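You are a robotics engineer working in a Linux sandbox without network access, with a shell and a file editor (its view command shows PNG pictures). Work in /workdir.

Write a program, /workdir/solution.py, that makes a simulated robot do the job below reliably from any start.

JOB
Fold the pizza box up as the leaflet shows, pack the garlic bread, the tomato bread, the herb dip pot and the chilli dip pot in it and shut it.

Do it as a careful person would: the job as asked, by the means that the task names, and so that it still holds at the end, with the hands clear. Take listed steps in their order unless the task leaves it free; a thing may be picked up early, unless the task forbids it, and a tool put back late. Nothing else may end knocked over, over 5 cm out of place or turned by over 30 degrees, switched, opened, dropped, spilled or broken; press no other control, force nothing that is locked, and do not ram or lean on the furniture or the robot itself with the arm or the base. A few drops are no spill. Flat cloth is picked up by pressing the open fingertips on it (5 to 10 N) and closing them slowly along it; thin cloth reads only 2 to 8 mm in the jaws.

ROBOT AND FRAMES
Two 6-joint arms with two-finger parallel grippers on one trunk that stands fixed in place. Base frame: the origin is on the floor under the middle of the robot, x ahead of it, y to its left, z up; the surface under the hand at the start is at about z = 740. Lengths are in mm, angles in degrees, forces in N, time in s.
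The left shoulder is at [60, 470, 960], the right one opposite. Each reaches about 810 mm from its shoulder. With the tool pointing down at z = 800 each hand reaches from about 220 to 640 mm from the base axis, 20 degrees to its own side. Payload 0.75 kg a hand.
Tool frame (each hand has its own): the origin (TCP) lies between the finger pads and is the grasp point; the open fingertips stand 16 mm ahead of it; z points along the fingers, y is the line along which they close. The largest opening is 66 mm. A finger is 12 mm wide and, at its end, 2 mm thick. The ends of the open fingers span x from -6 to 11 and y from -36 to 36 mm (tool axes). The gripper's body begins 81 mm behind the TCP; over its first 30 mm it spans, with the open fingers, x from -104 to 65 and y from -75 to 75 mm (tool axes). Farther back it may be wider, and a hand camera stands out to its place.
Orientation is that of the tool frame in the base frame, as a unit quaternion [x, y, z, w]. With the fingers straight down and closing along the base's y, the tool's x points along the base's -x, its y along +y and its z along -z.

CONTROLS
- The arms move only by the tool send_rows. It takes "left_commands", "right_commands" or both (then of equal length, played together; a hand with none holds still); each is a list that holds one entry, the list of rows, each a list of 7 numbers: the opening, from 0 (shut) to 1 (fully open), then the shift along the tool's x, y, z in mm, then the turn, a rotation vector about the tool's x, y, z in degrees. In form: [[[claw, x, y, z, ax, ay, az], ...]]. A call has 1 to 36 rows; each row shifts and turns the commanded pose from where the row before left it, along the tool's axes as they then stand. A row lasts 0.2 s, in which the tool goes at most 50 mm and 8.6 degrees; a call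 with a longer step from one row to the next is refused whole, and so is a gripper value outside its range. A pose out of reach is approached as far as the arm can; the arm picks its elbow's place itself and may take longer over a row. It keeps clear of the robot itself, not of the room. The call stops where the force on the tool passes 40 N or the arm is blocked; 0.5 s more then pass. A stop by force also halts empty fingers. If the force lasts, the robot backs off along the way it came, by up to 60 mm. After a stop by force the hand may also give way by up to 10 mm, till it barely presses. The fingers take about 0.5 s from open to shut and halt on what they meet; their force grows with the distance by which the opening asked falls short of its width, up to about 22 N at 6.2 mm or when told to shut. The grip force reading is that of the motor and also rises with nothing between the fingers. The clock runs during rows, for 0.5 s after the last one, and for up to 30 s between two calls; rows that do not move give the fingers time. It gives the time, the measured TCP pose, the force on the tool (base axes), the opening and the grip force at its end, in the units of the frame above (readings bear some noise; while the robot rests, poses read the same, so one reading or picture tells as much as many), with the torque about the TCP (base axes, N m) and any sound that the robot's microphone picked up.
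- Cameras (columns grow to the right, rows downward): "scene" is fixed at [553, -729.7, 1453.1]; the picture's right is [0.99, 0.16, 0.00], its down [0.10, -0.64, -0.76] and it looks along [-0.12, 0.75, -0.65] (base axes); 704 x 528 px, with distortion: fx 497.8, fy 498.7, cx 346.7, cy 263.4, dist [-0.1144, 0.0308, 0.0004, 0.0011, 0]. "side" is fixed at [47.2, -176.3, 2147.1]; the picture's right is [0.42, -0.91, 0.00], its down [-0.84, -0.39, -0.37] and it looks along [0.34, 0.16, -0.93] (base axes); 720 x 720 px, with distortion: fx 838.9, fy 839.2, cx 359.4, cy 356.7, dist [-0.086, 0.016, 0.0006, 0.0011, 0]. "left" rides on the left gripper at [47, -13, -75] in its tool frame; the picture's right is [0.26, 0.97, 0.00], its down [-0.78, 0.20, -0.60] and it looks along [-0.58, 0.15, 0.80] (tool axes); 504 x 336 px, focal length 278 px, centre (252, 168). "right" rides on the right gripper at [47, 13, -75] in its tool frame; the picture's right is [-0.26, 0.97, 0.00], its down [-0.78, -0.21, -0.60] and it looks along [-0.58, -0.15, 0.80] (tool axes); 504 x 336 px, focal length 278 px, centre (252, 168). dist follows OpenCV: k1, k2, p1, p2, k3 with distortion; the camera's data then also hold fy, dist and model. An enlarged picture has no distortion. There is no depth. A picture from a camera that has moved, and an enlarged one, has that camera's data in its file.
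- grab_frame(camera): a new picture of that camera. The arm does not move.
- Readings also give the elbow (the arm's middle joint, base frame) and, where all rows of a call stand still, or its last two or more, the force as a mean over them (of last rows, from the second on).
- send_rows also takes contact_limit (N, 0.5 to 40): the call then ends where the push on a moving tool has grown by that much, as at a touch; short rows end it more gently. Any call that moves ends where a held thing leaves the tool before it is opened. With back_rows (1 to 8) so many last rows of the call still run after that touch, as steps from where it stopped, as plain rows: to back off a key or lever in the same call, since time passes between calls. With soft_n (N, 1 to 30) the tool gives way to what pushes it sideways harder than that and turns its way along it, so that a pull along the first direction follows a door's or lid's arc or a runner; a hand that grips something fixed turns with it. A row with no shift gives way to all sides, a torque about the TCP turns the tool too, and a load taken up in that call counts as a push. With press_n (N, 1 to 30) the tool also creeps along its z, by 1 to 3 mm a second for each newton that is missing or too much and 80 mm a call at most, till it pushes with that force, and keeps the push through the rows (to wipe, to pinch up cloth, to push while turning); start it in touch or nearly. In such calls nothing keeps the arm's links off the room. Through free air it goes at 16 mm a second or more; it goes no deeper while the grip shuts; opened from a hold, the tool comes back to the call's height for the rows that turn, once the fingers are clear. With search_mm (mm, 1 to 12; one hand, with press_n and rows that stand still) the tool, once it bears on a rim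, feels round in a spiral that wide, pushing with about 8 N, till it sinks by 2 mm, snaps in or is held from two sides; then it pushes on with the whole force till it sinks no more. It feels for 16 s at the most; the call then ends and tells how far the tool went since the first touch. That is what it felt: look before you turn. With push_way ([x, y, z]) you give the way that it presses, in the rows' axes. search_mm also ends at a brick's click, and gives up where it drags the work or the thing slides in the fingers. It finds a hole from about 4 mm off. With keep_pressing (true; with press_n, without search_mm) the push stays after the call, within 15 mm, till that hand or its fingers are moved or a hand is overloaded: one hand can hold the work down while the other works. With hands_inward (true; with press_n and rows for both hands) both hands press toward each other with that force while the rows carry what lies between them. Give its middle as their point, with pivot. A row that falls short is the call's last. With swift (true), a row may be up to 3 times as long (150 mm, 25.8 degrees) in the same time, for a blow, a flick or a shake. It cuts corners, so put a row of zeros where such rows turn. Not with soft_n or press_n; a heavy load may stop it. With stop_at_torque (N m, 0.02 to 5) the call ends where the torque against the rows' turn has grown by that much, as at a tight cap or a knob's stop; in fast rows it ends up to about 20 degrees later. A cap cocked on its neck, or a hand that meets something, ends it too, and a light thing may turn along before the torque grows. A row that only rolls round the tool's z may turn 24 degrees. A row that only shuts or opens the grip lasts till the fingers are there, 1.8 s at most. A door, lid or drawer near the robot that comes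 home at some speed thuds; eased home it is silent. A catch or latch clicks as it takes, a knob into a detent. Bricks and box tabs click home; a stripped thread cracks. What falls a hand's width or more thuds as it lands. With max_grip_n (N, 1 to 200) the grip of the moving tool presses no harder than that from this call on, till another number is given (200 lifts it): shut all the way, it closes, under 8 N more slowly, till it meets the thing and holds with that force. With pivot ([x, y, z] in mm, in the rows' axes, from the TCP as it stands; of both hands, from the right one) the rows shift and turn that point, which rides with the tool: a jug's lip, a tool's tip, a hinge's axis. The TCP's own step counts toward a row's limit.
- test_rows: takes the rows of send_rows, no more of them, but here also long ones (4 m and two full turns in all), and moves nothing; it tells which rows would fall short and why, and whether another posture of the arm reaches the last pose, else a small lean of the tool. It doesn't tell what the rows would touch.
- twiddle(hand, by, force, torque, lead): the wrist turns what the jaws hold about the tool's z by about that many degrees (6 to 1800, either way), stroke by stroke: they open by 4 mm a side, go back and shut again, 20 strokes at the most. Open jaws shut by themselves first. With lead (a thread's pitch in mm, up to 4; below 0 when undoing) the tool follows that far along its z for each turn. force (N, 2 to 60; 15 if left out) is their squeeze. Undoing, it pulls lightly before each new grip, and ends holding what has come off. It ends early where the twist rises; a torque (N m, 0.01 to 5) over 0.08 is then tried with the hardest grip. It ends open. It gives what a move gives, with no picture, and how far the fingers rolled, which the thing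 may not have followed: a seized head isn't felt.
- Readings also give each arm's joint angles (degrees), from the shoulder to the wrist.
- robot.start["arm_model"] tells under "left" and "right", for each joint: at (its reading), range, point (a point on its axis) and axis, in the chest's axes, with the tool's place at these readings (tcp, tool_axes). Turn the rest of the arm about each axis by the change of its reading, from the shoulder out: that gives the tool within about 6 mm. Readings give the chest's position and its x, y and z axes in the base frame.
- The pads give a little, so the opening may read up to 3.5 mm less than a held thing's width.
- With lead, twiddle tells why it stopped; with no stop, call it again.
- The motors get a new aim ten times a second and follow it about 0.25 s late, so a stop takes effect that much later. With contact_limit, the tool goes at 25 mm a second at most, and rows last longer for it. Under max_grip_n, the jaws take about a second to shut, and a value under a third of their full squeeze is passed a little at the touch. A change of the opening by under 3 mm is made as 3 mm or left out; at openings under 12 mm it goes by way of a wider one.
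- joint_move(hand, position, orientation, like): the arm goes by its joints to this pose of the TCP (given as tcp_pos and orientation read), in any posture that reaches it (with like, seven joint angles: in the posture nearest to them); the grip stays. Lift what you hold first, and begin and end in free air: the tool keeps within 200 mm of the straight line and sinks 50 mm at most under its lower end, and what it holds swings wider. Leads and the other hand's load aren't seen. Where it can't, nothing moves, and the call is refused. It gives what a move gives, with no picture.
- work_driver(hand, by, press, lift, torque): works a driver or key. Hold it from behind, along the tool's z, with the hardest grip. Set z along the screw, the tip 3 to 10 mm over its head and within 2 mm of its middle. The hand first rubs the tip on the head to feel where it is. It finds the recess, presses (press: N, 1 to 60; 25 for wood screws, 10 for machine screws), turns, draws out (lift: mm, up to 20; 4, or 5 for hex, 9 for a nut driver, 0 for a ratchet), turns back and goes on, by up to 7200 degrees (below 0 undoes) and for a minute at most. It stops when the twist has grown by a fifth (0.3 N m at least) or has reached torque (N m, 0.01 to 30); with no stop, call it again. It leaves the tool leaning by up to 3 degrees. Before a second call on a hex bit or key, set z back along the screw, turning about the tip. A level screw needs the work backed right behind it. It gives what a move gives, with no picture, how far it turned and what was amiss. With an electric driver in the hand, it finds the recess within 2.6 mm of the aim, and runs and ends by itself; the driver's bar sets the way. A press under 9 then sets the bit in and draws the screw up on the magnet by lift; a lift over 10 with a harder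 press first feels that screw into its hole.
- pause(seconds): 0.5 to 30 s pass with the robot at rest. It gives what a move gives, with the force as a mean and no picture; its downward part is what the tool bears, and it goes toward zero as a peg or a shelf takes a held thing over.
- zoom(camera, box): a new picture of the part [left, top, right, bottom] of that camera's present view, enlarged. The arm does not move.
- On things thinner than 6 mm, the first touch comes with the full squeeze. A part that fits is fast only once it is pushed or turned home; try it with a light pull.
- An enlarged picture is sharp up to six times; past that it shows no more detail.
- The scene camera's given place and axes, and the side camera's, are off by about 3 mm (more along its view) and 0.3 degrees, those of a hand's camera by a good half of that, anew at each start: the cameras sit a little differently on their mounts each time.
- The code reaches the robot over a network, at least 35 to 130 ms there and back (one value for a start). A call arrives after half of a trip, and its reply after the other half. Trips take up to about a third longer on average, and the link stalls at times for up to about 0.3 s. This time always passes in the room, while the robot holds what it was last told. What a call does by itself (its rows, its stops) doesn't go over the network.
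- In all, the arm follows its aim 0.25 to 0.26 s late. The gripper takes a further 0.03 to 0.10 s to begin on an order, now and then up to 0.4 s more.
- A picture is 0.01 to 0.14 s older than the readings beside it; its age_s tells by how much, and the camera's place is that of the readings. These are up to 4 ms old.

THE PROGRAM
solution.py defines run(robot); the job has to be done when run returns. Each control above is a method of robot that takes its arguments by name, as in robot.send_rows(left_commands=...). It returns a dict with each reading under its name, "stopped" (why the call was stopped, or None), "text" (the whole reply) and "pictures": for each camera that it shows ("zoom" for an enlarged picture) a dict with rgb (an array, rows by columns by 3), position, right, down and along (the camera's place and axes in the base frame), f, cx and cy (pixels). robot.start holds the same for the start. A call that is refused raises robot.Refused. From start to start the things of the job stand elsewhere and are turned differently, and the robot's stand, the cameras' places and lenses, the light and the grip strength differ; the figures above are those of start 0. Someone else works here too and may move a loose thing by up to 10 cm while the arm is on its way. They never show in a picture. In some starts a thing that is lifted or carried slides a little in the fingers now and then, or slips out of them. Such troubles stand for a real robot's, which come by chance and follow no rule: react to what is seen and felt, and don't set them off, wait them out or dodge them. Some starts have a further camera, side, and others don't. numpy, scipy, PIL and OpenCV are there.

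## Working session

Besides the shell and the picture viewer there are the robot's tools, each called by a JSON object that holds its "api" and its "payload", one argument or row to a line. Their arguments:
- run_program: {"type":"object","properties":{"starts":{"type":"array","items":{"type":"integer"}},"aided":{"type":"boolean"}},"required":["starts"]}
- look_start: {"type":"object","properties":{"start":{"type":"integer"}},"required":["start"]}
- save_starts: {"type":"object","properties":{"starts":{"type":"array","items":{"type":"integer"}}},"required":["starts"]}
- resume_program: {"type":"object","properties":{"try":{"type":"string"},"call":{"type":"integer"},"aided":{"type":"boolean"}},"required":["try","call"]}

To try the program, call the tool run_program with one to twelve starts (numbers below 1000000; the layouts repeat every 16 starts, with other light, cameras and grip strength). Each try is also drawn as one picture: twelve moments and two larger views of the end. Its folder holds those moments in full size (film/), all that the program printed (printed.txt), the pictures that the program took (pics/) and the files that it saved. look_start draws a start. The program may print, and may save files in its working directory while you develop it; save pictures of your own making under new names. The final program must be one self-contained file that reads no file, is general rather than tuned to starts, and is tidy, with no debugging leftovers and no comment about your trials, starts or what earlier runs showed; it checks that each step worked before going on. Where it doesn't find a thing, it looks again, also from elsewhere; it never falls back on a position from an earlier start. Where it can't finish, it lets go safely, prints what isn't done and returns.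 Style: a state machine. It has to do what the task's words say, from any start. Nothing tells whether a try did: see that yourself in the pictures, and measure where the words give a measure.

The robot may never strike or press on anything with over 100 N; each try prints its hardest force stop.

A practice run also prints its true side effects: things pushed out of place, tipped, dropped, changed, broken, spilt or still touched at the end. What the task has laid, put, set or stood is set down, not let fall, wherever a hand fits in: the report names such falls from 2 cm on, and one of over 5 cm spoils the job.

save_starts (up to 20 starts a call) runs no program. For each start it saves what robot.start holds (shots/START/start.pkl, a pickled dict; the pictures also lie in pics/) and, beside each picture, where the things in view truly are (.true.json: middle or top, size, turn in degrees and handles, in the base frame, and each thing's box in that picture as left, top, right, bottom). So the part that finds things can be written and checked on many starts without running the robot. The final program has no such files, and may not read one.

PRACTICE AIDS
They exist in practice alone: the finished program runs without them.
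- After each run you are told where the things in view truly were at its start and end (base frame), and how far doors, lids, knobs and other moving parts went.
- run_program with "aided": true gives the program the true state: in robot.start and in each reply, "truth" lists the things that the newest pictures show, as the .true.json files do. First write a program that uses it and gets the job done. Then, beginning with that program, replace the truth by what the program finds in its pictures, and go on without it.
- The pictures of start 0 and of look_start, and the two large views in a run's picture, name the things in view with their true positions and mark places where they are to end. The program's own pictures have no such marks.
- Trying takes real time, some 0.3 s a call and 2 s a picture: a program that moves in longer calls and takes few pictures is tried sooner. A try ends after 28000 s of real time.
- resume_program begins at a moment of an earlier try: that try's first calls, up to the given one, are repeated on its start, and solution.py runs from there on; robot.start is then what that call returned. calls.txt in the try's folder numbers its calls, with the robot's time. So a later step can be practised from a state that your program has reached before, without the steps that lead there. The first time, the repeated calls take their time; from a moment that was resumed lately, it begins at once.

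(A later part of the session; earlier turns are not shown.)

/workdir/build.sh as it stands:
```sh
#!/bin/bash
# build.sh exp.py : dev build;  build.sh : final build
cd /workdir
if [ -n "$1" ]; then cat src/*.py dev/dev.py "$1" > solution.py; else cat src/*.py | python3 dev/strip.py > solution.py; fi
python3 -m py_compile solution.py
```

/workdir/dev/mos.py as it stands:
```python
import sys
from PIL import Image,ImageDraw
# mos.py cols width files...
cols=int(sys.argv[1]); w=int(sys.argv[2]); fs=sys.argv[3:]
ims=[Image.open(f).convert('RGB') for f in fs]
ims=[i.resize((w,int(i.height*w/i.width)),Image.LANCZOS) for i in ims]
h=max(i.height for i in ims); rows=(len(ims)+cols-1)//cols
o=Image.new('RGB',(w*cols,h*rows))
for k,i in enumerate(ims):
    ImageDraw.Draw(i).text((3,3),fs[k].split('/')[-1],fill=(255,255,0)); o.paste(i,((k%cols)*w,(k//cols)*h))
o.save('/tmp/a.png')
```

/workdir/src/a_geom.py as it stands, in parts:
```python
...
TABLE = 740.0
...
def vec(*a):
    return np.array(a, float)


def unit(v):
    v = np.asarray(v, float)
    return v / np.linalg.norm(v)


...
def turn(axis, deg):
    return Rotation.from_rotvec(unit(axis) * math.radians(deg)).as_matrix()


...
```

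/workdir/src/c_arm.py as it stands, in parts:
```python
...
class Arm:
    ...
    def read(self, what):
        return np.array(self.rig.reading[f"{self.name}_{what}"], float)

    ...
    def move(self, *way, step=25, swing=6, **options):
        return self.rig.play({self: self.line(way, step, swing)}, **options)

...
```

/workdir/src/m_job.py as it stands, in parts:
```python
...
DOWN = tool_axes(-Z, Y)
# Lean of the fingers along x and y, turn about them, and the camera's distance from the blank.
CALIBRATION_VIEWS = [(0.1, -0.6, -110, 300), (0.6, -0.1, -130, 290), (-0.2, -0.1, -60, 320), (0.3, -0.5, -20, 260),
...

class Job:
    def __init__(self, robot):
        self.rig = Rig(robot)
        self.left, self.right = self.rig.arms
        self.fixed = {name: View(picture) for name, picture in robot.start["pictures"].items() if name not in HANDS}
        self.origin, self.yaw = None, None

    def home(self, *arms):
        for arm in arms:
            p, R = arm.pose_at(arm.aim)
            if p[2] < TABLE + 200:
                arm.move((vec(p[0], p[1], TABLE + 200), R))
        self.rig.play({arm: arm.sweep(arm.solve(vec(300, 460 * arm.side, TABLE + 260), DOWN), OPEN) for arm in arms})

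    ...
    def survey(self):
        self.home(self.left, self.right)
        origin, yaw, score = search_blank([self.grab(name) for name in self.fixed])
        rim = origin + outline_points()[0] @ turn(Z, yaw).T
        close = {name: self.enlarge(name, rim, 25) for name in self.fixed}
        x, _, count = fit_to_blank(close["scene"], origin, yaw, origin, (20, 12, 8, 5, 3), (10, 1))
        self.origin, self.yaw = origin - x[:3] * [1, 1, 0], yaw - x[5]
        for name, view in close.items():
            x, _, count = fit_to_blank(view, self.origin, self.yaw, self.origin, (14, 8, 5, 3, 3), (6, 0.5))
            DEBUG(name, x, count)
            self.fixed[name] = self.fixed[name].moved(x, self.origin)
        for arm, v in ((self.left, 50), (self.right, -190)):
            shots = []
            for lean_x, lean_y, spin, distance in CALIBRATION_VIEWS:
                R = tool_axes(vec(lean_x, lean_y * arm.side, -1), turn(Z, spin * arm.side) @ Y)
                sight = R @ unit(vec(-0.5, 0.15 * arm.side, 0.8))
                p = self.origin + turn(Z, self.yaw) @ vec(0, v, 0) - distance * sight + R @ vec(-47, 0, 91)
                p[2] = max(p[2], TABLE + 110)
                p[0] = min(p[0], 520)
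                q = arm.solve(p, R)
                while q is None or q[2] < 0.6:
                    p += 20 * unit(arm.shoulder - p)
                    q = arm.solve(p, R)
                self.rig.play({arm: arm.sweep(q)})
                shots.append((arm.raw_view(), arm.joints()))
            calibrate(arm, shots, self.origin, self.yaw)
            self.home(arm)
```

{"api": "run_program", "payload": {
  "starts": [0],
  "aided": true
}}

```text
start 0: the program crashed; ended at 65 s after 40 calls; force stops 0; side effects: none; picture: runs/007_start0/film.png
truly, at the start (base frame, mm): pizza box middle [421.0, 93.0, 741.0], turned 170.0 degrees; garlic bread middle [545.0, 350.0, 750.0], turned -57.0 degrees; pizza box inside top [421.0, 91.0, 743.0], turned 170.0 degrees; tomato bread middle [670.0, 433.0, 750.0], turned -63.0 degrees; herb dip pot middle [491.0, -306.0, 751.0], turned -114.0 degrees; chilli dip pot middle [623.0, -308.0, 751.0], turned -76.0 degrees; pizza box right front ear middle [328.0, 233.0, 741.0], turned to -0.0 degrees (shut 90.0, open 0.0); pizza box front wall middle [441.0, 212.0, 741.0], turned to -0.0 degrees (shut 90.0, open 0.0); pizza box wall top middle [446.0, 239.0, 741.0], turned to -0.0 degrees (shut 90.0, open 0.0); pizza box inner wall middle [450.0, 265.0, 741.0], turned to 0.0 degrees (shut 90.0, open 0.0); pizza box right side middle [307.0, 112.0, 741.0], turned to 0.0 degrees (shut 90.0, open 0.0); pizza box lid middle [382.0, -140.0, 741.0], turned to 0.0 degrees (shut 90.0, open 0.0); pizza box right lid wing middle [277.0, -126.0, 741.0], turned to 0.0 degrees (shut 90.0, open 0.0); pizza box back wall middle [401.0, -26.0, 741.0], turned to -0.0 degrees (shut 90.0, open 0.0); pizza box right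 back ear middle [287.0, -7.0, 741.0], turned to 0.0 degrees (shut 90.0, open 0.0); pizza box lid flap middle [364.0, -250.0, 741.0], turned to 0.0 degrees (shut 90.0, open 0.0)
truly, at the end (base frame, mm): pizza box middle [421.0, 93.0, 741.0], turned 170.0 degrees; garlic bread middle [545.0, 350.0, 750.0], turned -57.0 degrees; pizza box inside top [421.0, 91.0, 743.0], turned 170.0 degrees; tomato bread middle [670.0, 433.0, 750.0], turned -63.0 degrees; herb dip pot middle [491.0, -306.0, 751.0], turned -114.0 degrees; chilli dip pot middle [623.0, -308.0, 751.0], turned -76.0 degrees; pizza box lid middle [382.0, -140.0, 741.0], turned to 0.0 degrees (shut 90.0, open 0.0); pizza box lid flap middle [364.0, -250.0, 741.0], turned to 0.0 degrees (shut 90.0, open 0.0); pizza box right lid wing middle [277.0, -126.0, 741.0], turned to 0.0 degrees (shut 90.0, open 0.0); pizza box left lid wing middle [486.0, -161.0, 741.0], turned to 0.0 degrees (shut 90.0, open 0.0); pump barrel middle [405.0, -382.0, 794.0], turned -90.0 degrees; pizza box back wall middle [401.0, -26.0, 741.0], turned to -0.0 degrees (shut 90.0, open 0.0); pizza box right back ear middle [287.0, -7.0, 741.0], turned to 0.0 degrees (shut 90.0, open 0.0); pizza box left back ear middle [515.0, -45.0, 741.0], turned to 0.0 degrees (shut 90.0, open 0.0); pump plunger middle [405.0, -438.0, 811.0], turned -90.0 degrees; pump barrel middle [405.0, -492.0, 794.0], turned -90.0 degrees
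truly, parts that move: pizza box right front ear turns from 90 (shut) to 0 (open) degrees: -0 at the start, -0 to -0 on the way, -0 at the end; pizza box front wall turns from 90 (shut) to 0 (open) degrees: -0 at the start, -0 to -0 on the way, -0 at the end; pizza box wall top turns from 90 (shut) to 0 (open) degrees: -0 at the start, -0 to -0 on the way, -0 at the end; pizza box inner wall turns from 90 (shut) to 0 (open) degrees: 0 at the start, 0 to 0 on the way, 0 at the end; pizza box right side turns from 90 (shut) to 0 (open) degrees: 0 at the start, 0 to 0 on the way, 0 at the end; pizza box lid turns from 90 (shut) to 0 (open) degrees: 0 at the start, 0 to 0 on the way, 0 at the end; pizza box right lid wing turns from 90 (shut) to 0 (open) degrees: 0 at the start, 0 to 0 on the way, 0 at the end; pizza box back wall turns from 90 (shut) to 0 (open) degrees: -0 at the start, -0 to -0 on the way, -0 at the end
scene [-0.   0.1  2.9  0.1  0.2  0. ] 150
side [ 2.   1.3 -1.8 -0.2 -0.1 -0.1] 339
left calib [1.  1.4 1.4 1.7 2.1 1.1 0.8 1.8] [-0.2 -0.1 -0.  -1.2  0.6  2.3  6.6  6.2 -0.3  0.7 -0.8  0.2  0.1  1.  -0.2 -1.1 -0.8  0.8  0.   0.1  0. ] [ 1.5 -0.7 -0.3]
right calib [1.3 0.9 1.3 3.2 2.6 1.1 0.6 1.3] [ 0.5  0.2  0.3 -4.1  1.2  3.7  2.8  7.2  0.8  3.3 -0.6 -0.1 -0.   1.1 -1.1 -0.4 -0.4  0.5  0.2 -0.1  0. ] [-1.3 -0.8  3.3]
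Traceback (most recent call last):
  File "solution.py", line 631, in run
    job.survey(); print(job.origin,job.yaw,true_frame(rig)[0]); save(job,'cal')
    ~~~~~~~~~~^^
  File "solution.py", line 586, in survey
    self.home(arm)
    ~~~~~~~~~^^^^^
  File "solution.py", line 542, in home
    arm.move((vec(p[0], p[1], TABLE + 200), R))
    ~~~~~~~~^^^^^^^^^^^^^^^^^^^^^^^^^^^^^^^^^^^
  File "solution.py", line 316, in move
    return self.rig.play({self: self.line(way, step, swing)}, **options)
                                ~~~~~~~~~^^^^^^^^^^^^^^^^^^
  File "solution.py", line 302, in line
    raise Trouble(f"the {self.name} arm cannot reach {np.round(p)}")
<run_path>.Trouble: the right arm cannot reach [ 351. -176.  940.]
```

```bash
cd /workdir; python3 - <<'E'
s=open('src/m_job.py').read()
a=s.index("# Lean of"); b=s.index("class Job")
s=s[:a]+'''# The hand's turn about the vertical, its pitch and roll, and the camera's distance from the blank.
CALIBRATION_VIEWS = [(-135, 30, 0, 330), (-95, 15, 25, 290), (-60, 25, -15, 340), (-10, 0, 0, 280),
                     (0, 25, 20, 330), (50, 15, -25, 280), (95, 25, 10, 340), (135, 35, -10, 300)]


'''+s[b:]
a=s.index("            for lean_x"); b=s.index("                p[2] = max")
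s=s[:a]+'''            for spin, pitch, roll, distance in CALIBRATION_VIEWS:
                R = turn(Z, (spin - 42) * arm.side) @ DOWN @ turn(Y, pitch) @ turn(X, roll * arm.side)
                sight = R @ unit(vec(-0.45, 0.15 * arm.side, 0.8))
                p = self.origin + turn(Z, self.yaw) @ vec(0, v, 0) - distance * sight + R @ vec(-47, 0, 91)
'''+s[b:]
s=s.replace('''            if p[2] < TABLE + 200:
                arm.move((vec(p[0], p[1], TABLE + 200), R))''','''            if p[2] < TABLE + 100:
                arm.move((vec(p[0], p[1], TABLE + 100), R))''')
s=s.replace("(self.right, -190)","(self.right, -170)").replace("(self.left, 50)","(self.left, 70)")
open('src/m_job.py','w').write(s)
E
./build.sh exp/e1.py; cat > dev/last.sh <<'E'
#!/bin/bash
cd /workdir; for d in $(ls -d runs/$(ls runs | tail -1 | cut -c1-3)*); do echo $d; cat $d/printed.txt; done
E
chmod +x dev/last.sh
```

```text
(no output)
```

{"api": "run_program", "payload": {
  "starts": [0],
  "aided": true
}}

```text
start 0: the program ran to its end; ended at 103 s after 68 calls; force stops 0; side effects: none; picture: runs/008_start0/film.png
truly, at the start (base frame, mm): pizza box middle [421.0, 93.0, 741.0], turned 170.0 degrees; garlic bread middle [545.0, 350.0, 750.0], turned -57.0 degrees; pizza box inside top [421.0, 91.0, 743.0], turned 170.0 degrees; tomato bread middle [670.0, 433.0, 750.0], turned -63.0 degrees; herb dip pot middle [491.0, -306.0, 751.0], turned -114.0 degrees; chilli dip pot middle [623.0, -308.0, 751.0], turned -76.0 degrees; pizza box right front ear middle [328.0, 233.0, 741.0], turned to -0.0 degrees (shut 90.0, open 0.0); pizza box front wall middle [441.0, 212.0, 741.0], turned to -0.0 degrees (shut 90.0, open 0.0); pizza box wall top middle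 [446.0, 239.0, 741.0], turned to -0.0 degrees (shut 90.0, open 0.0); pizza box inner wall middle [450.0, 265.0, 741.0], turned to 0.0 degrees (shut 90.0, open 0.0); pizza box right side middle [307.0, 112.0, 741.0], turned to 0.0 degrees (shut 90.0, open 0.0); pizza box lid middle [382.0, -140.0, 741.0], turned to 0.0 degrees (shut 90.0, open 0.0); pizza box right lid wing middle [277.0, -126.0, 741.0], turned to 0.0 degrees (shut 90.0, open 0.0); pizza box back wall middle [401.0, -26.0, 741.0], turned to -0.0 degrees (shut 90.0, open 0.0); pizza box right back ear middle [287.0, -7.0, 741.0], turned to 0.0 degrees (shut 90.0, open 0.0); pizza box lid flap middle [364.0, -250.0, 741.0], turned to 0.0 degrees (shut 90.0, open 0.0)
truly, at the end (base frame, mm): pizza box middle [425.0, 88.0, 741.0], turned 171.0 degrees; garlic bread middle [545.0, 350.0, 750.0], turned -57.0 degrees; pizza box inside top [424.0, 86.0, 743.0], turned 171.0 degrees; tomato bread middle [670.0, 433.0, 750.0], turned -63.0 degrees; herb dip pot middle [491.0, -306.0, 751.0], turned -114.0 degrees; chilli dip pot middle [623.0, -308.0, 751.0], turned -76.0 degrees; pizza box right side middle [310.0, 106.0, 742.0], turned to 0.2 degrees (shut 90.0, open 0.0); pizza box right back ear middle [292.0, -13.0, 742.0], turned to 0.3 degrees (shut 90.0, open 0.0); pizza box right front ear middle [330.0, 227.0, 742.0], turned to 0.0 degrees (shut 90.0, open 0.0); pizza box back wall middle [406.0, -32.0, 742.0], turned to 0.0 degrees (shut 90.0, open 0.0); pizza box front wall middle [443.0, 207.0, 742.0], turned to 0.1 degrees (shut 90.0, open 0.0); pizza box wall top middle [448.0, 234.0, 742.0], turned to 0.0 degrees (shut 90.0, open 0.0); pizza box inner wall middle [452.0, 261.0, 742.0],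 turned to -0.0 degrees (shut 90.0, open 0.0); pizza box left side middle [539.0, 70.0, 742.0], turned to 0.0 degrees (shut 90.0, open 0.0); pump barrel middle [405.0, -492.0, 794.0], turned -90.0 degrees; pump plunger middle [405.0, -438.0, 811.0], turned -90.0 degrees
truly, parts that move: pizza box right front ear turns from 90 (shut) to 0 (open) degrees: -0 at the start, -0 to -0 on the way, 0 at the end; pizza box front wall turns from 90 (shut) to 0 (open) degrees: -0 at the start, -0 to 0.1 on the way, 0.1 at the end; pizza box wall top turns from 90 (shut) to 0 (open) degrees: -0 at the start, -0 to -0 on the way, 0 at the end; pizza box inner wall turns from 90 (shut) to 0 (open) degrees: 0 at the start, 0 to 0 on the way, -0 at the end; pizza box right side turns from 90 (shut) to 0 (open) degrees: 0 at the start, 0 to 6.1 on the way, 0.2 at the end; pizza box lid turns from 90 (shut) to 0 (open) degrees: 0 at the start, 0 to 0 on the way, 0 at the end; pizza box right lid wing turns from 90 (shut) to 0 (open) degrees: 0 at the start, 0 to 0 on the way, 0 at the end; pizza box back wall turns from 90 (shut) to 0 (open) degrees: -0 at the start, -0 to 0.1 on the way, 0 at the end
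scene [-0.   0.1  2.9  0.1  0.2  0. ] 150
side [ 2.   1.3 -1.8 -0.2 -0.1 -0.1] 339
left calib [0.7 0.7 1.2 1.4 1.5 1.1 0.6 0.9] [-0.  -0.2  0.  -1.2  0.6  2.4  6.3  5.1 -1.6  1.1 -0.8 -0.1 -0.   1.  -0.4  0.1 -0.6  0.2 -0.   0.   0. ] [ 1.3 -0.4 -0.6]
right calib [1.2 1.3 1.6 1.5 1.6 1.5 2.  1.6] [ 0.6  0.2  0.5 -4.1  1.1  3.8  4.3  8.5  0.5  1.2  0.2 -0.1 -0.   1.4  0.   0.4 -0.1  1.4  0.2 -0.2  0. ] [-1.8 -0.6  3.3]
[423.2  93.3 740. ] -9.687550914377272 [421.  93. 740.]
SAVED cal call 40 t 60.7
[41 64.5] above l [-107.4   -2.8   68.2] miss [ 3.6 -2.8  8.2] F [-3.2  4.   0. ] w 66.1 0.2 box ([421.0, 93.0, 741.0], 170.0, 0) 
[42 65.7] near l [-106.1   -4.    16.8] miss [ 4.9 -4.   8.8] F [ 1.5 -0.3  1.3] w 66.1 0.0 box ([421.0, 93.0, 741.0], 170.0, 0) 
[45 68.0] settled l [-110.1    1.6    8. ] miss [ 0.9  1.6 -0. ] F [ 0.9 -1.4  1.9] w 66.1 0.0 box ([421.0, 93.0, 741.0], 170.0, 0) 
[48 69.4] touch l [-109.     2.3    0.3] miss [2.  2.3 0.3] F [-0.1 -0.1  2. ] w 66.1 0.0 box ([421.0, 93.0, 741.0], 170.0, 0) 
[49 70.5] press l [-109.3    2.8   -0.9] miss [1.7 2.8 5.1] F [-7.8  9.1 12.4] w 66.1 0.0 box ([421.0, 93.0, 741.0], 170.0, 0) 
[51 76.5] squeeze l [-107.4    0.8   -1.1] miss [3.6 0.8 4.9] F [-4.5  4.1 10.7] w 60.2 5.7 box ([422.0, 91.0, 741.0], 171.0, 0) 
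[54 78.1] roll5 l [-106.7   -0.4    1.6] miss [ 4.4 -0.4  4.9] F [-4.8  4.6  8.3] w 59.4 6.1 box ([423.0, 90.0, 741.0], 171.0, 0) RS=6.1
[56 79.3] roll10 l [-106.3   -1.2    4.1] miss [ 4.5 -1.2  4.8] F [-3.2  2.7  4.4] w 53.8 0.0 box ([423.0, 89.0, 741.0], 171.0, 0) 
[58 80.8] roll20 l [-106.3   -0.8    7.9] miss [ 3.4 -0.8  3.5] F [-3.7  2.6  3.8] w 44.8 0.1 box ([419.0, 91.0, 741.0], 171.0, 0) 
[60 82.2] roll30 l [-105.5   -0.4   12.3] miss [ 2.2 -0.4  3.1] F [-4.8  3.8  2. ] w 44.8 0.1 box ([419.0, 91.0, 741.0], 171.0, 0) 
[62 83.9] roll40 l [-103.3   -0.6   16.1] miss [ 1.6 -0.6  2.4] F [-6.9  4.2  2.1] w 44.5 0.0 box ([419.0, 91.0, 741.0], 171.0, 0) 
[65 86.3] off l [-102.1   -0.8   76.3] miss [ 2.8 -0.8  2.6] F [ 0.2  0.  -1.9] w 65.5 0.0 box ([425.0, 88.0, 741.0], 171.0, 0) 
[66 92.0] wait l [-101.    -0.8   78.7] miss [ 3.9 -0.8  5. ] F [ 1.4 -1.4 -2. ] w 65.5 0.0 box ([425.0, 88.0, 741.0], 171.0, 0) 
[67 97.6] wait l [-100.    -1.1   79.8] miss [ 4.9 -1.1  6.1] F [ 1.7 -0.9 -1.7] w 65.5 0.0 box ([425.0, 88.0, 741.0], 171.0, 0) 
[68 103.2] wait l [-99.7  -1.2  80.7] miss [ 5.3 -1.2  7. ] F [ 2.1 -1.1 -1.1] w 65.5 0.1 box ([425.0, 88.0, 741.0], 171.0, 0)
```

```bash
cd /workdir; cat > dev/z.sh <<'E'
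#!/bin/bash
# z.sh cols width first count [pattern]: mosaic of the newest run's pictures
cd /workdir; d=${RUN:-$(ls -d runs/* | tail -1)}
python3 dev/mos.py $1 $2 $(ls $d/pics/*${5:-zoom}*.png | grep -v /000_ | tail -n $3 | head -${4:-99})
E
chmod +x dev/z.sh; dev/z.sh 3 480 9 6
```

```text
(no output)
```

View /tmp/a.png

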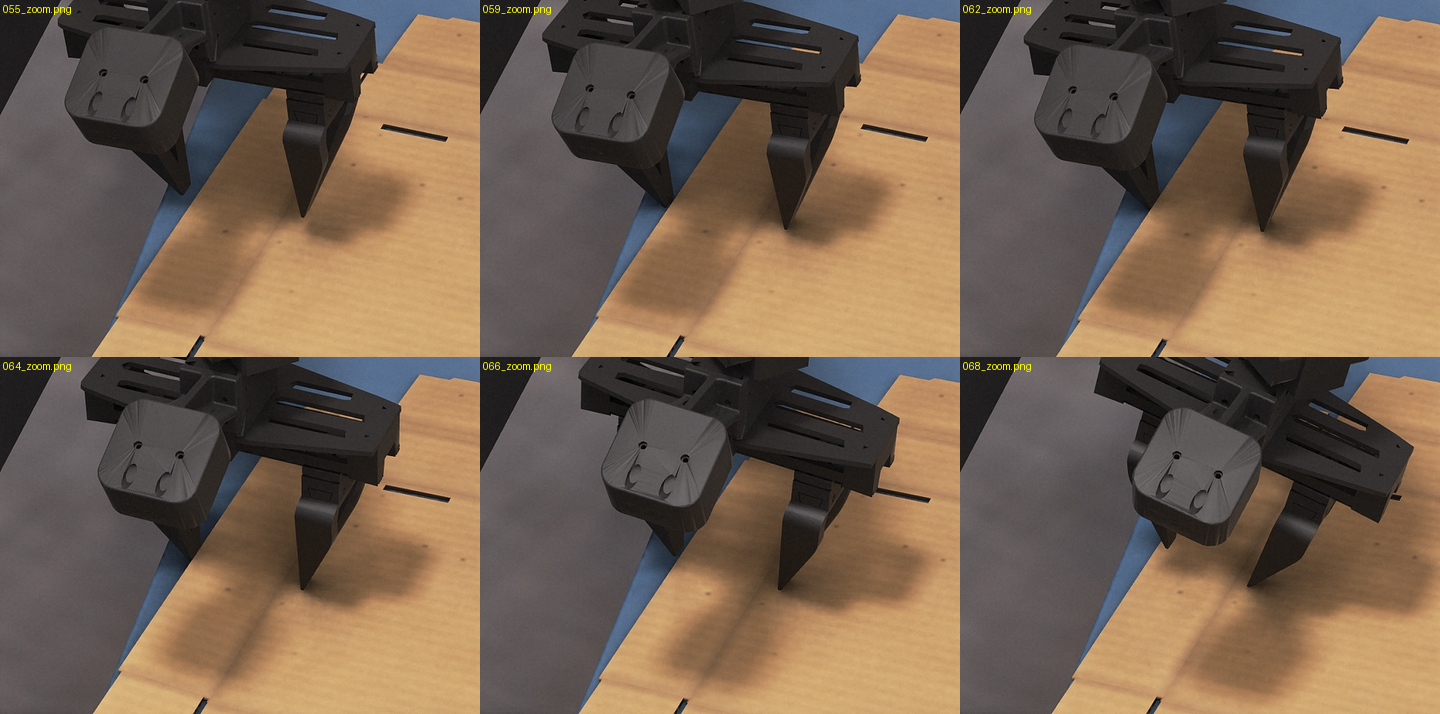

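```bash
cd /workdir; ls; ls src dev exp runs; wc -l src/* dev/* exp/*
```

```text
__pycache__
build.sh
dev
exp
pics
runs
shots
solution.py
src
start0
t1.py
t2.py
t3.py
t4.py
t5.py
t6.py
t7.py
t8.py
t9.py
dev:
__pycache__
base.py
dev.py
flat.py
kin.py
last.sh
lib.py
mos.py
ortho.py
z.sh

exp:
e1.py

runs:
002_start0
003_start0
004_start0
005_start3
005_start5
005_start7
006_start4
007_start0
008_start0

src:
a_geom.py
b_cam.py
c_arm.py
d_blank.py
m_job.py
    138 src/a_geom.py
     78 src/b_cam.py
    198 src/c_arm.py
    107 src/d_blank.py
     66 src/m_job.py
      0 dev/__pycache__
     19 dev/base.py
     41 dev/dev.py
     45 dev/flat.py
     30 dev/kin.py
      2 dev/last.sh
     68 dev/lib.py
     11 dev/mos.py
     28 dev/ortho.py
      4 dev/z.sh
     20 exp/e1.py
    855 totalwc: dev/__pycache__: Is a directory
```

```bash
cd /workdir; cat src/a_geom.py src/b_cam.py src/c_arm.py
```

```text
"""Folds a pizza box from its blank, packs two breads and two dip pots in it and shuts it."""
import math

import cv2
import numpy as np
from scipy.ndimage import map_coordinates
from scipy.optimize import least_squares
from scipy.spatial.transform import Rotation

TABLE = 740.0
X, Y, Z = np.eye(3)
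HANDS = ("left", "right")


class Trouble(Exception):
    """A step has failed in a way that the program cannot mend."""


# ------------------------------------------------------------------ geometry

def vec(*a):
    return np.array(a, float)


def unit(v):
    v = np.asarray(v, float)
    return v / np.linalg.norm(v)


def sin(deg):
    return math.sin(math.radians(deg))


def cos(deg):
    return math.cos(math.radians(deg))


def turn(axis, deg):
    return Rotation.from_rotvec(unit(axis) * math.radians(deg)).as_matrix()


def rotvec(R):
    return np.degrees(Rotation.from_matrix(R).as_rotvec())


def from_rotvec(w):
    return Rotation.from_rotvec(np.radians(w)).as_matrix()


def rx(a):
    c, s = math.cos(a), math.sin(a)
    return np.array([[1, 0, 0], [0, c, -s], [0, s, c]])


def ry(a):
    c, s = math.cos(a), math.sin(a)
    return np.array([[c, 0, s], [0, 1, 0], [-s, 0, c]])


def rz(a):
    c, s = math.cos(a), math.sin(a)
    return np.array([[c, -s, 0], [s, c, 0], [0, 0, 1]])


def tool_axes(z, y):
    """The tool's axes with the fingers along z, closing as nearly as can be along y."""
    z = unit(z)
    y = unit(y - z * np.dot(y, z))
    return np.column_stack([np.cross(y, z), y, z])


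def jacobian(f, x, step=0.01):
    r = f(x)
    return r, np.column_stack([(f(x + step * e) - r) / step for e in np.eye(len(x))])


# ---------------------------------------------------------------- kinematics

MIRROR = {"left": vec(-1, 1, 1, -1, 1, -1), "right": np.ones(6)}
LOW = np.radians([-175, -104, 2, -175, -105, -175])
HIGH = np.radians([175, 70, 178, 175, 126, 175])
UPPER, FORE, HAND = vec(60, 0, 300), 300.0, 199.8
FLANGE = np.array([[0, 0, 1], [0, 1, 0], [-1, 0, 0.0]])
ERROR_SPREAD = np.r_[1.5, 0.7, 0.7, 4, 2, 4, 5, 5, 3, 4, 2, 2, 1, 1, 1, 2, 2, 2, 0.2, 0.2, 0.2]
NO_ERROR = np.zeros(len(ERROR_SPREAD))


def links(shoulder, q, e=NO_ERROR):
    """Elbow, wrist, TCP, tool axes and joint axes of an arm whose build is off by e."""
    q = q + np.radians(e[:6])
    r1 = rz(q[0])
    r2 = r1 @ ry(q[1])
    r3 = r2 @ ry(q[2] - math.pi / 2)
    r4 = r3 @ rx(q[3])
    r5 = r4 @ ry(q[4])
    r6 = r5 @ rx(q[5])
    elbow = shoulder + e[6:9] + r1[:, 0] * e[9] + r2 @ UPPER + r2[:, 2] * e[10]
    wrist = elbow + r3[:, 0] * (FORE + e[11]) + r4 @ e[12:15]
    R = r6 @ FLANGE
    tcp = wrist + R[:, 2] * HAND + R @ e[15:18]
    if e is not NO_ERROR:
        R = R @ from_rotvec(e[18:])
    return elbow, wrist, tcp, R, np.array([Z, r2[:, 1], r3[:, 1], r4[:, 0], r5[:, 1], r6[:, 0]])


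def forward(shoulder, q, e=NO_ERROR):
    return links(shoulder, q, e)[2:4]


def inverse(shoulder, p, R, like):
    """The joint angles nearest to `like` that give a pose, or None if it is out of reach."""
    w = p - HAND * R[:, 2] - shoulder
    out = math.hypot(w[0], w[1])
    d, upper, bend = math.hypot(out, w[2]), np.linalg.norm(UPPER), math.atan2(UPPER[0], UPPER[2])
    if not 100 < d < upper + FORE - 0.1:
        return None
    q1 = math.atan2(w[1], w[0])
    q2 = math.atan2(out, w[2]) - math.acos((upper**2 + d * d - FORE**2) / (2 * upper * d)) - bend
    q3 = math.pi - math.acos((upper**2 + FORE**2 - d * d) / (2 * upper * FORE)) + bend
    M = (rz(q1) @ ry(q2 + q3 - math.pi / 2)).T @ R @ FLANGE.T
    options = []
    for s in (1, -1):
        q = vec(q1, q2, q3, math.atan2(s * M[1, 0], -s * M[2, 0]),
                s * math.acos(max(-1, min(1, M[0, 0]))), math.atan2(s * M[0, 1], s * M[0, 2]))
        q[5] += 2 * math.pi * round((like[5] - q[5]) / (2 * math.pi))
        options.append(q)
    return min(options, key=lambda q: np.abs(q - like)[3:5].sum())


def sag_and_friction(shoulder, q):
    """How far each joint gives way to the arm's weight, and half of its dead band."""
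    elbow, wrist, tcp, R, axes = links(shoulder, q)
    arms = np.array([elbow - shoulder, wrist - elbow, tcp - wrist, 100 * R[:, 0]]) / 1000
    give = np.array([[0, 0, 0, 0], [3.35, 2.05, 0.88, 0], [0, 1.58, 0.65, 0],
                     [0, 0, 2.47, -0.91], [0, 0, 1.85, -1.07], [0, 0, 0, 0]])
    sag = (np.cross(give @ arms, -Z) * axes).sum(1)
    return np.radians(sag), np.radians([0.26, 0.13 + 0.51 * abs(sag[1]), 0.45, 0.17, 0.15, 0.3])


# ------------------------------------------------------------------- cameras

class View:
    """A picture and the camera that took it."""

    def __init__(self, picture):
        self.rgb = np.asarray(picture["rgb"])
        self.p = np.array(picture["position"], float)
        self.R = np.column_stack([picture["right"], picture["down"], picture["along"]])
        self.f = vec(picture["f"], picture.get("fy", picture["f"]))
        self.c = vec(picture["cx"], picture["cy"])
        self.dist = np.array(picture["dist"], float) if "dist" in picture else None
        self.size = vec(*self.rgb.shape[1::-1])
        self.hidden = np.zeros(self.rgb.shape[:2], np.uint8)

    def placed(self, p, R):
        other = object.__new__(View)
        other.__dict__.update(self.__dict__, p=p, R=R)
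        return other

    def moved(self, x, about):
        """The view from a camera that is shifted by x[:3] and turned by x[3:] about a point."""
        R = from_rotvec(x[3:])
        return self.placed(about + R @ (self.p - about) + x[:3], R @ self.R)

    def project(self, P):
        d = (P - self.p) @ self.R
        a = d[..., :2] / np.maximum(d[..., 2:], 1.0)
        if self.dist is not None:
            k1, k2, p1, p2, k3 = self.dist
            x, y = np.clip(a[..., 0], -1.5, 1.5), np.clip(a[..., 1], -1.5, 1.5)
            r = x * x + y * y
            s = 1 + k1 * r + k2 * r * r + k3 * r**3
            a = np.stack([x * s + 2 * p1 * x * y + p2 * (r + 2 * x * x),
                          y * s + p1 * (r + 2 * y * y) + 2 * p2 * x * y], -1)
        return self.c + self.f * a

    def rays(self, pixels):
        a = (np.asarray(pixels, float).reshape(-1, 2) - self.c) / self.f
        if self.dist is not None:
            a = cv2.undistortPoints(a[:, None], np.eye(3), self.dist)[:, 0]
        return np.c_[a, np.ones(len(a))] @ self.R.T

    def on_level(self, pixels, z):
        d = self.rays(pixels)
        return self.p + d * ((z - self.p[2]) / np.minimum(d[:, 2], -1e-3))[:, None]

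    def normals(self, P, along, out):
        """Pixels of edge points, and the picture's unit vectors across the edge, to the side `out`."""
        q = self.project(P)
        n = (self.project(P + along) - q)[:, ::-1] * [1, -1]
        n /= np.maximum(np.linalg.norm(n, axis=1), 1e-9)[:, None]
        return q, n * np.where(((self.project(P + out) - q) * n).sum(1) < 0, -1, 1)[:, None]


def sample(image, pixels, order=1, outside=np.nan):
    return map_coordinates(image, [pixels[..., 1] - 0.5, pixels[..., 0] - 0.5], order=order, cval=outside)


def steps_down(image, hidden, q, n, reach, least):
    """Where the image falls most steeply along each normal: the offsets, and which are found."""
    s = np.arange(-reach - 1.5, reach + 1.6, 0.5)
    line = q[:, None] + s[None, :, None] * n[:, None]
    profile = sample(image, line)
    fall = np.nan_to_num(profile[:, :-4] - profile[:, 4:]) * (sample(hidden, line[:, 2:-2], 0, 1) == 0)
    s = s[2:-2]
    k = np.clip(np.argmax(fall * np.exp(-(s / reach)**2 / 2), 1), 1, len(s) - 2)
    a, b, c = (fall[np.arange(len(k)), k + i] for i in (-1, 0, 1))
    offset = s[k] + 0.25 * np.clip((a - c) / np.minimum(a - 2 * b + c, -1e-6), -2, 2)
    return offset, (b > least) & (a > 0) & (c > 0)


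def warmth(rgb):
    """High on cardboard, about zero on the robot and the floor, low on the blue table."""
    a = cv2.GaussianBlur(rgb.astype(np.float32), (0, 0), 0.7)
    return a[..., 0] - a[..., 2]


# ---------------------------------------------------------------------- arms

OPEN = 66.0
TIP = vec(3, 0, 16)
FINGER_EDGES = np.array([
    [(7.2, -33.5, 18.53), (-3.77, -33.5, 19.04), Y], [(8.81, 33.5, 14.93), (-1.34, 33.5, 14.91), -Y],
    [(-3.94, -33.6, 16.75), (-9.79, -35, -5.29), Y], [(-1.85, 33.6, 13.43), (-8.19, 35, -6.59), -Y],
    [(5.89, -35.5, 21.54), (11.73, -42, -1.56), X], [(9.28, 34, 13.21), (16.03, 38, -11.88), X]])


class Arm:
    """One arm. Its poses are those of the point midway between the fingertips, as they truly stand."""

    def __init__(self, rig, name):
        self.rig, self.name = rig, name
        self.side = 1 if name == "left" else -1
        self.shoulder = vec(*rig.reading["chest position"]) + rig.reading["arm_model"][name]["point"][1]
        self.error = np.zeros(len(ERROR_SPREAD))
        self.mount = np.zeros(3)
        self.aim = self.joints()
        self.sent = self.read_pose()
        self.heading = np.zeros(6)
        self.trim = np.zeros(6)
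        self.gap = OPEN

    def read(self, what):
        return np.array(self.rig.reading[f"{self.name}_{what}"], float)

    def read_pose(self):
        return self.read("tcp_pos"), Rotation.from_quat(self.read("orientation")).as_matrix()

    def joints(self):
        rough = np.radians(np.delete(self.read("joint angles"), 2)) * MIRROR[self.name]
        fine = inverse(self.shoulder, *self.read_pose(), rough)
        return fine if fine is not None and np.abs(fine - rough).max() < 0.02 else rough

    def pose_at(self, q):
        p, R = forward(self.shoulder, q, self.error)
        return p + R @ TIP, R

    def pose(self):
        return self.pose_at(self.joints())

    def solve(self, p, R, like=None):
        """The joint readings at which the fingertips stand at a pose, or None if there are none."""
        offsets = np.radians(self.error[:6])
        q = vec(0, 0, 0, 0, 1, 0) if like is None else like
        tcp, axes = p - R @ TIP, R @ from_rotvec(self.error[18:]).T
        for _ in range(3):
            q = inverse(self.shoulder, tcp, axes, q + offsets)
            if q is None:
                return None
            q = q - offsets
            tcp = tcp + p - self.pose_at(q)[0]
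        return q if np.all(q > LOW + 0.03) and np.all(q < HIGH - 0.03) else None

    def command_for(self, q):
        """The pose to ask for so that the joints come to q in spite of weight and friction."""
        moving = np.abs(q - self.aim) > 2e-4
        self.heading = np.where(moving, np.sign(q - self.aim), self.heading)
        self.aim = q
        sag, friction = sag_and_friction(self.shoulder, q)
        return forward(self.shoulder, q - sag + friction * self.heading + self.trim)

    def rows_to(self, q, gap):
        p, R = self.command_for(q)
        p0, R0 = self.sent
        w = rotvec(R0.T @ R)
        n = int(max(np.linalg.norm(p - p0) / 49, np.linalg.norm(w) / 8.5)) + 1
        self.sent, self.gap = (p, R), gap
        return [[float(np.clip(gap / OPEN, 0, 1)), *((R0 @ from_rotvec(w * i / n)).T @ (p - p0) / n).tolist(),
                 *(w / n).tolist()] for i in range(n)]

    def line(self, way, step, swing):
        """Joint readings and openings along straight lines through (position, axes[, opening])."""
        q, gap, out = self.aim, self.gap, []
        p0, R0 = self.pose_at(q)
        for p, R, *more in way:
            w = rotvec(R0.T @ R)
            n = int(max(np.linalg.norm(p - p0) / step, np.linalg.norm(w) / swing)) + 1
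            end_gap = more[0] if more else gap
            for t in np.arange(1, n + 1) / n:
                q = self.solve(p0 + t * (p - p0), R0 @ from_rotvec(t * w), q)
                if q is None:
                    raise Trouble(f"the {self.name} arm cannot reach {np.round(p)}")
                out.append((q, gap + t * (end_gap - gap)))
            p0, R0, gap = p, R, end_gap
        return out

    def sweep(self, q, gap=None):
        """Joint readings and openings along a straight line in the joints."""
        poses = [self.pose_at(self.aim + t * (q - self.aim)) for t in np.linspace(0, 1, 9)]
        length = sum(max(np.linalg.norm(b[0] - a[0]) / 36, np.linalg.norm(rotvec(a[1].T @ b[1])) / 7)
                     for a, b in zip(poses, poses[1:]))
        n = int(length) + 2
        return [(self.aim + t * (q - self.aim), self.gap if gap is None else gap) for t in np.arange(1, n + 1) / n]

    def move(self, *way, step=25, swing=6, **options):
        return self.rig.play({self: self.line(way, step, swing)}, **options)

    def shift(self, d, gap=None, **options):
        p, R = self.pose_at(self.aim)
        return self.move((p + d, R, self.gap if gap is None else gap), **options)

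    def grip(self, gap, rows=1, **options):
        return self.rig.play({self: [(self.aim, gap)] * rows}, **options)

    def swing_to(self, p, R, gap=None):
        q = self.solve(p, R)
        if q is None:
            raise Trouble(f"the {self.name} arm cannot reach {np.round(p)}")
        self.trim = np.zeros(6)
        return self.rig.play({self: self.sweep(q, gap)})

    def settle(self, within=0.8, tries=3):
        """Takes out what is left between the aim and the readings. The hand must be free."""
        for _ in range(tries):
            miss = self.aim - self.joints()
            if np.linalg.norm(self.pose()[0] - self.pose_at(self.aim)[0]) < within:
                break
            matters = np.abs(miss) > np.radians([0.04, 0.04, 0.06, 0.12, 0.12, 0.5])
            self.heading = np.where(matters, np.sign(miss), self.heading)
            self.trim = np.clip(self.trim + 0.8 * miss * matters, -0.012, 0.012)
            self.grip(self.gap)

    def resync(self):
        """After a stop the commanded pose is not known: sets it anew where the hand stands."""
        self.aim = self.joints()
        self.heading, self.trim = np.zeros(6), np.zeros(6)
        self.sent = p, R = self.command_for(self.aim)
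        self.rig.call("joint_move", hand=self.name, position=p.tolist(),
                      orientation=Rotation.from_matrix(R).as_quat().tolist(),
                      like=np.insert(np.degrees(self.aim * MIRROR[self.name]), 2, 0).tolist())

    def raw_view(self):
        """A picture from the hand's camera, with the camera's place in the tool's frame."""
        view = View(self.rig.call("grab_frame", camera=self.name)["pictures"][self.name])
        p, R = self.read_pose()
        return view.placed(R.T @ (view.p - p), R.T @ view.R)

    def in_room(self, view, q, error=None):
        p, R = forward(self.shoulder, q, self.error if error is None else error)
        return view.placed(p + R @ (view.p + self.mount), R @ view.R)

    def find_mount(self, views):
        """Measures where the camera sits from the outline of the open fingers in its pictures."""
        mirror = vec(1, self.side, 1)
        t = np.linspace(0.12, 0.88, 10)[:, None]
        P = np.concatenate([a + t * (b - a) for a, b, _ in FINGER_EDGES]) * mirror
        along = np.repeat([unit(b - a) for a, b, _ in FINGER_EDGES], len(t), 0) * mirror
        out = np.repeat(FINGER_EDGES[:, 2], len(t), 0) * mirror
        bright = np.percentile([v.rgb.max(-1) for v in views], 70, axis=0).astype(np.float32)
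        dark = -cv2.GaussianBlur(bright, (0, 0), 0.7)
        view = views[0].placed(np.mean([v.p for v in views], 0), views[0].R)
        x = np.zeros(3)
        for reach in (18, 10, 5, 3):
            q, n = view.placed(view.p + x, view.R).normals(P, along, out)
            offset, found = steps_down(dark, np.zeros(dark.shape), q, n, reach, 15)
            hits = q + offset[:, None] * n
            for _ in range(4):
                r, J = jacobian(lambda x: ((view.placed(view.p + x, view.R).project(P) - hits) * n).sum(1), x)
                w = found / (1 + (4 * r / reach)**2)
                x = x - np.linalg.solve(J.T @ (J * w[:, None]) + 0.05 * np.eye(3), J.T @ (w * r))
        self.mount = x


class Rig:
    """The robot: its newest readings and its two arms."""

    def __init__(self, robot):
        self.robot, self.reading = robot, robot.start
        self.sounds = []
        self.left, self.right = self.arms = [Arm(self, name) for name in HANDS]

    def call(self, control, **arguments):
        reply = getattr(self.robot, control)(**arguments)
        if "left_tcp_pos" in reply:
            self.reading = reply
        return reply

    def play(self, paths, **options):
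        """Plays joint paths of one arm or both. Returns why it was stopped, or None."""
        count = max(map(len, paths.values()))
        rows = {arm: [] for arm in paths}
        for i in range(count):
            parts = {arm: arm.rows_to(*path[min(i, len(path) - 1)]) for arm, path in paths.items()}
            for arm, part in parts.items():
                rows[arm] += part + [[part[-1][0]] + [0.0] * 6] * (max(map(len, parts.values())) - len(part))
        for i in range(0, max(map(len, rows.values())), 36):
            commands = {f"{arm.name}_commands": [r[i:i + 36]] for arm, r in rows.items()}
            stopped = self.call("send_rows", **commands, **options)["stopped"]
            if stopped:
                for arm in paths:
                    arm.resync()
                return stopped
        return None
```

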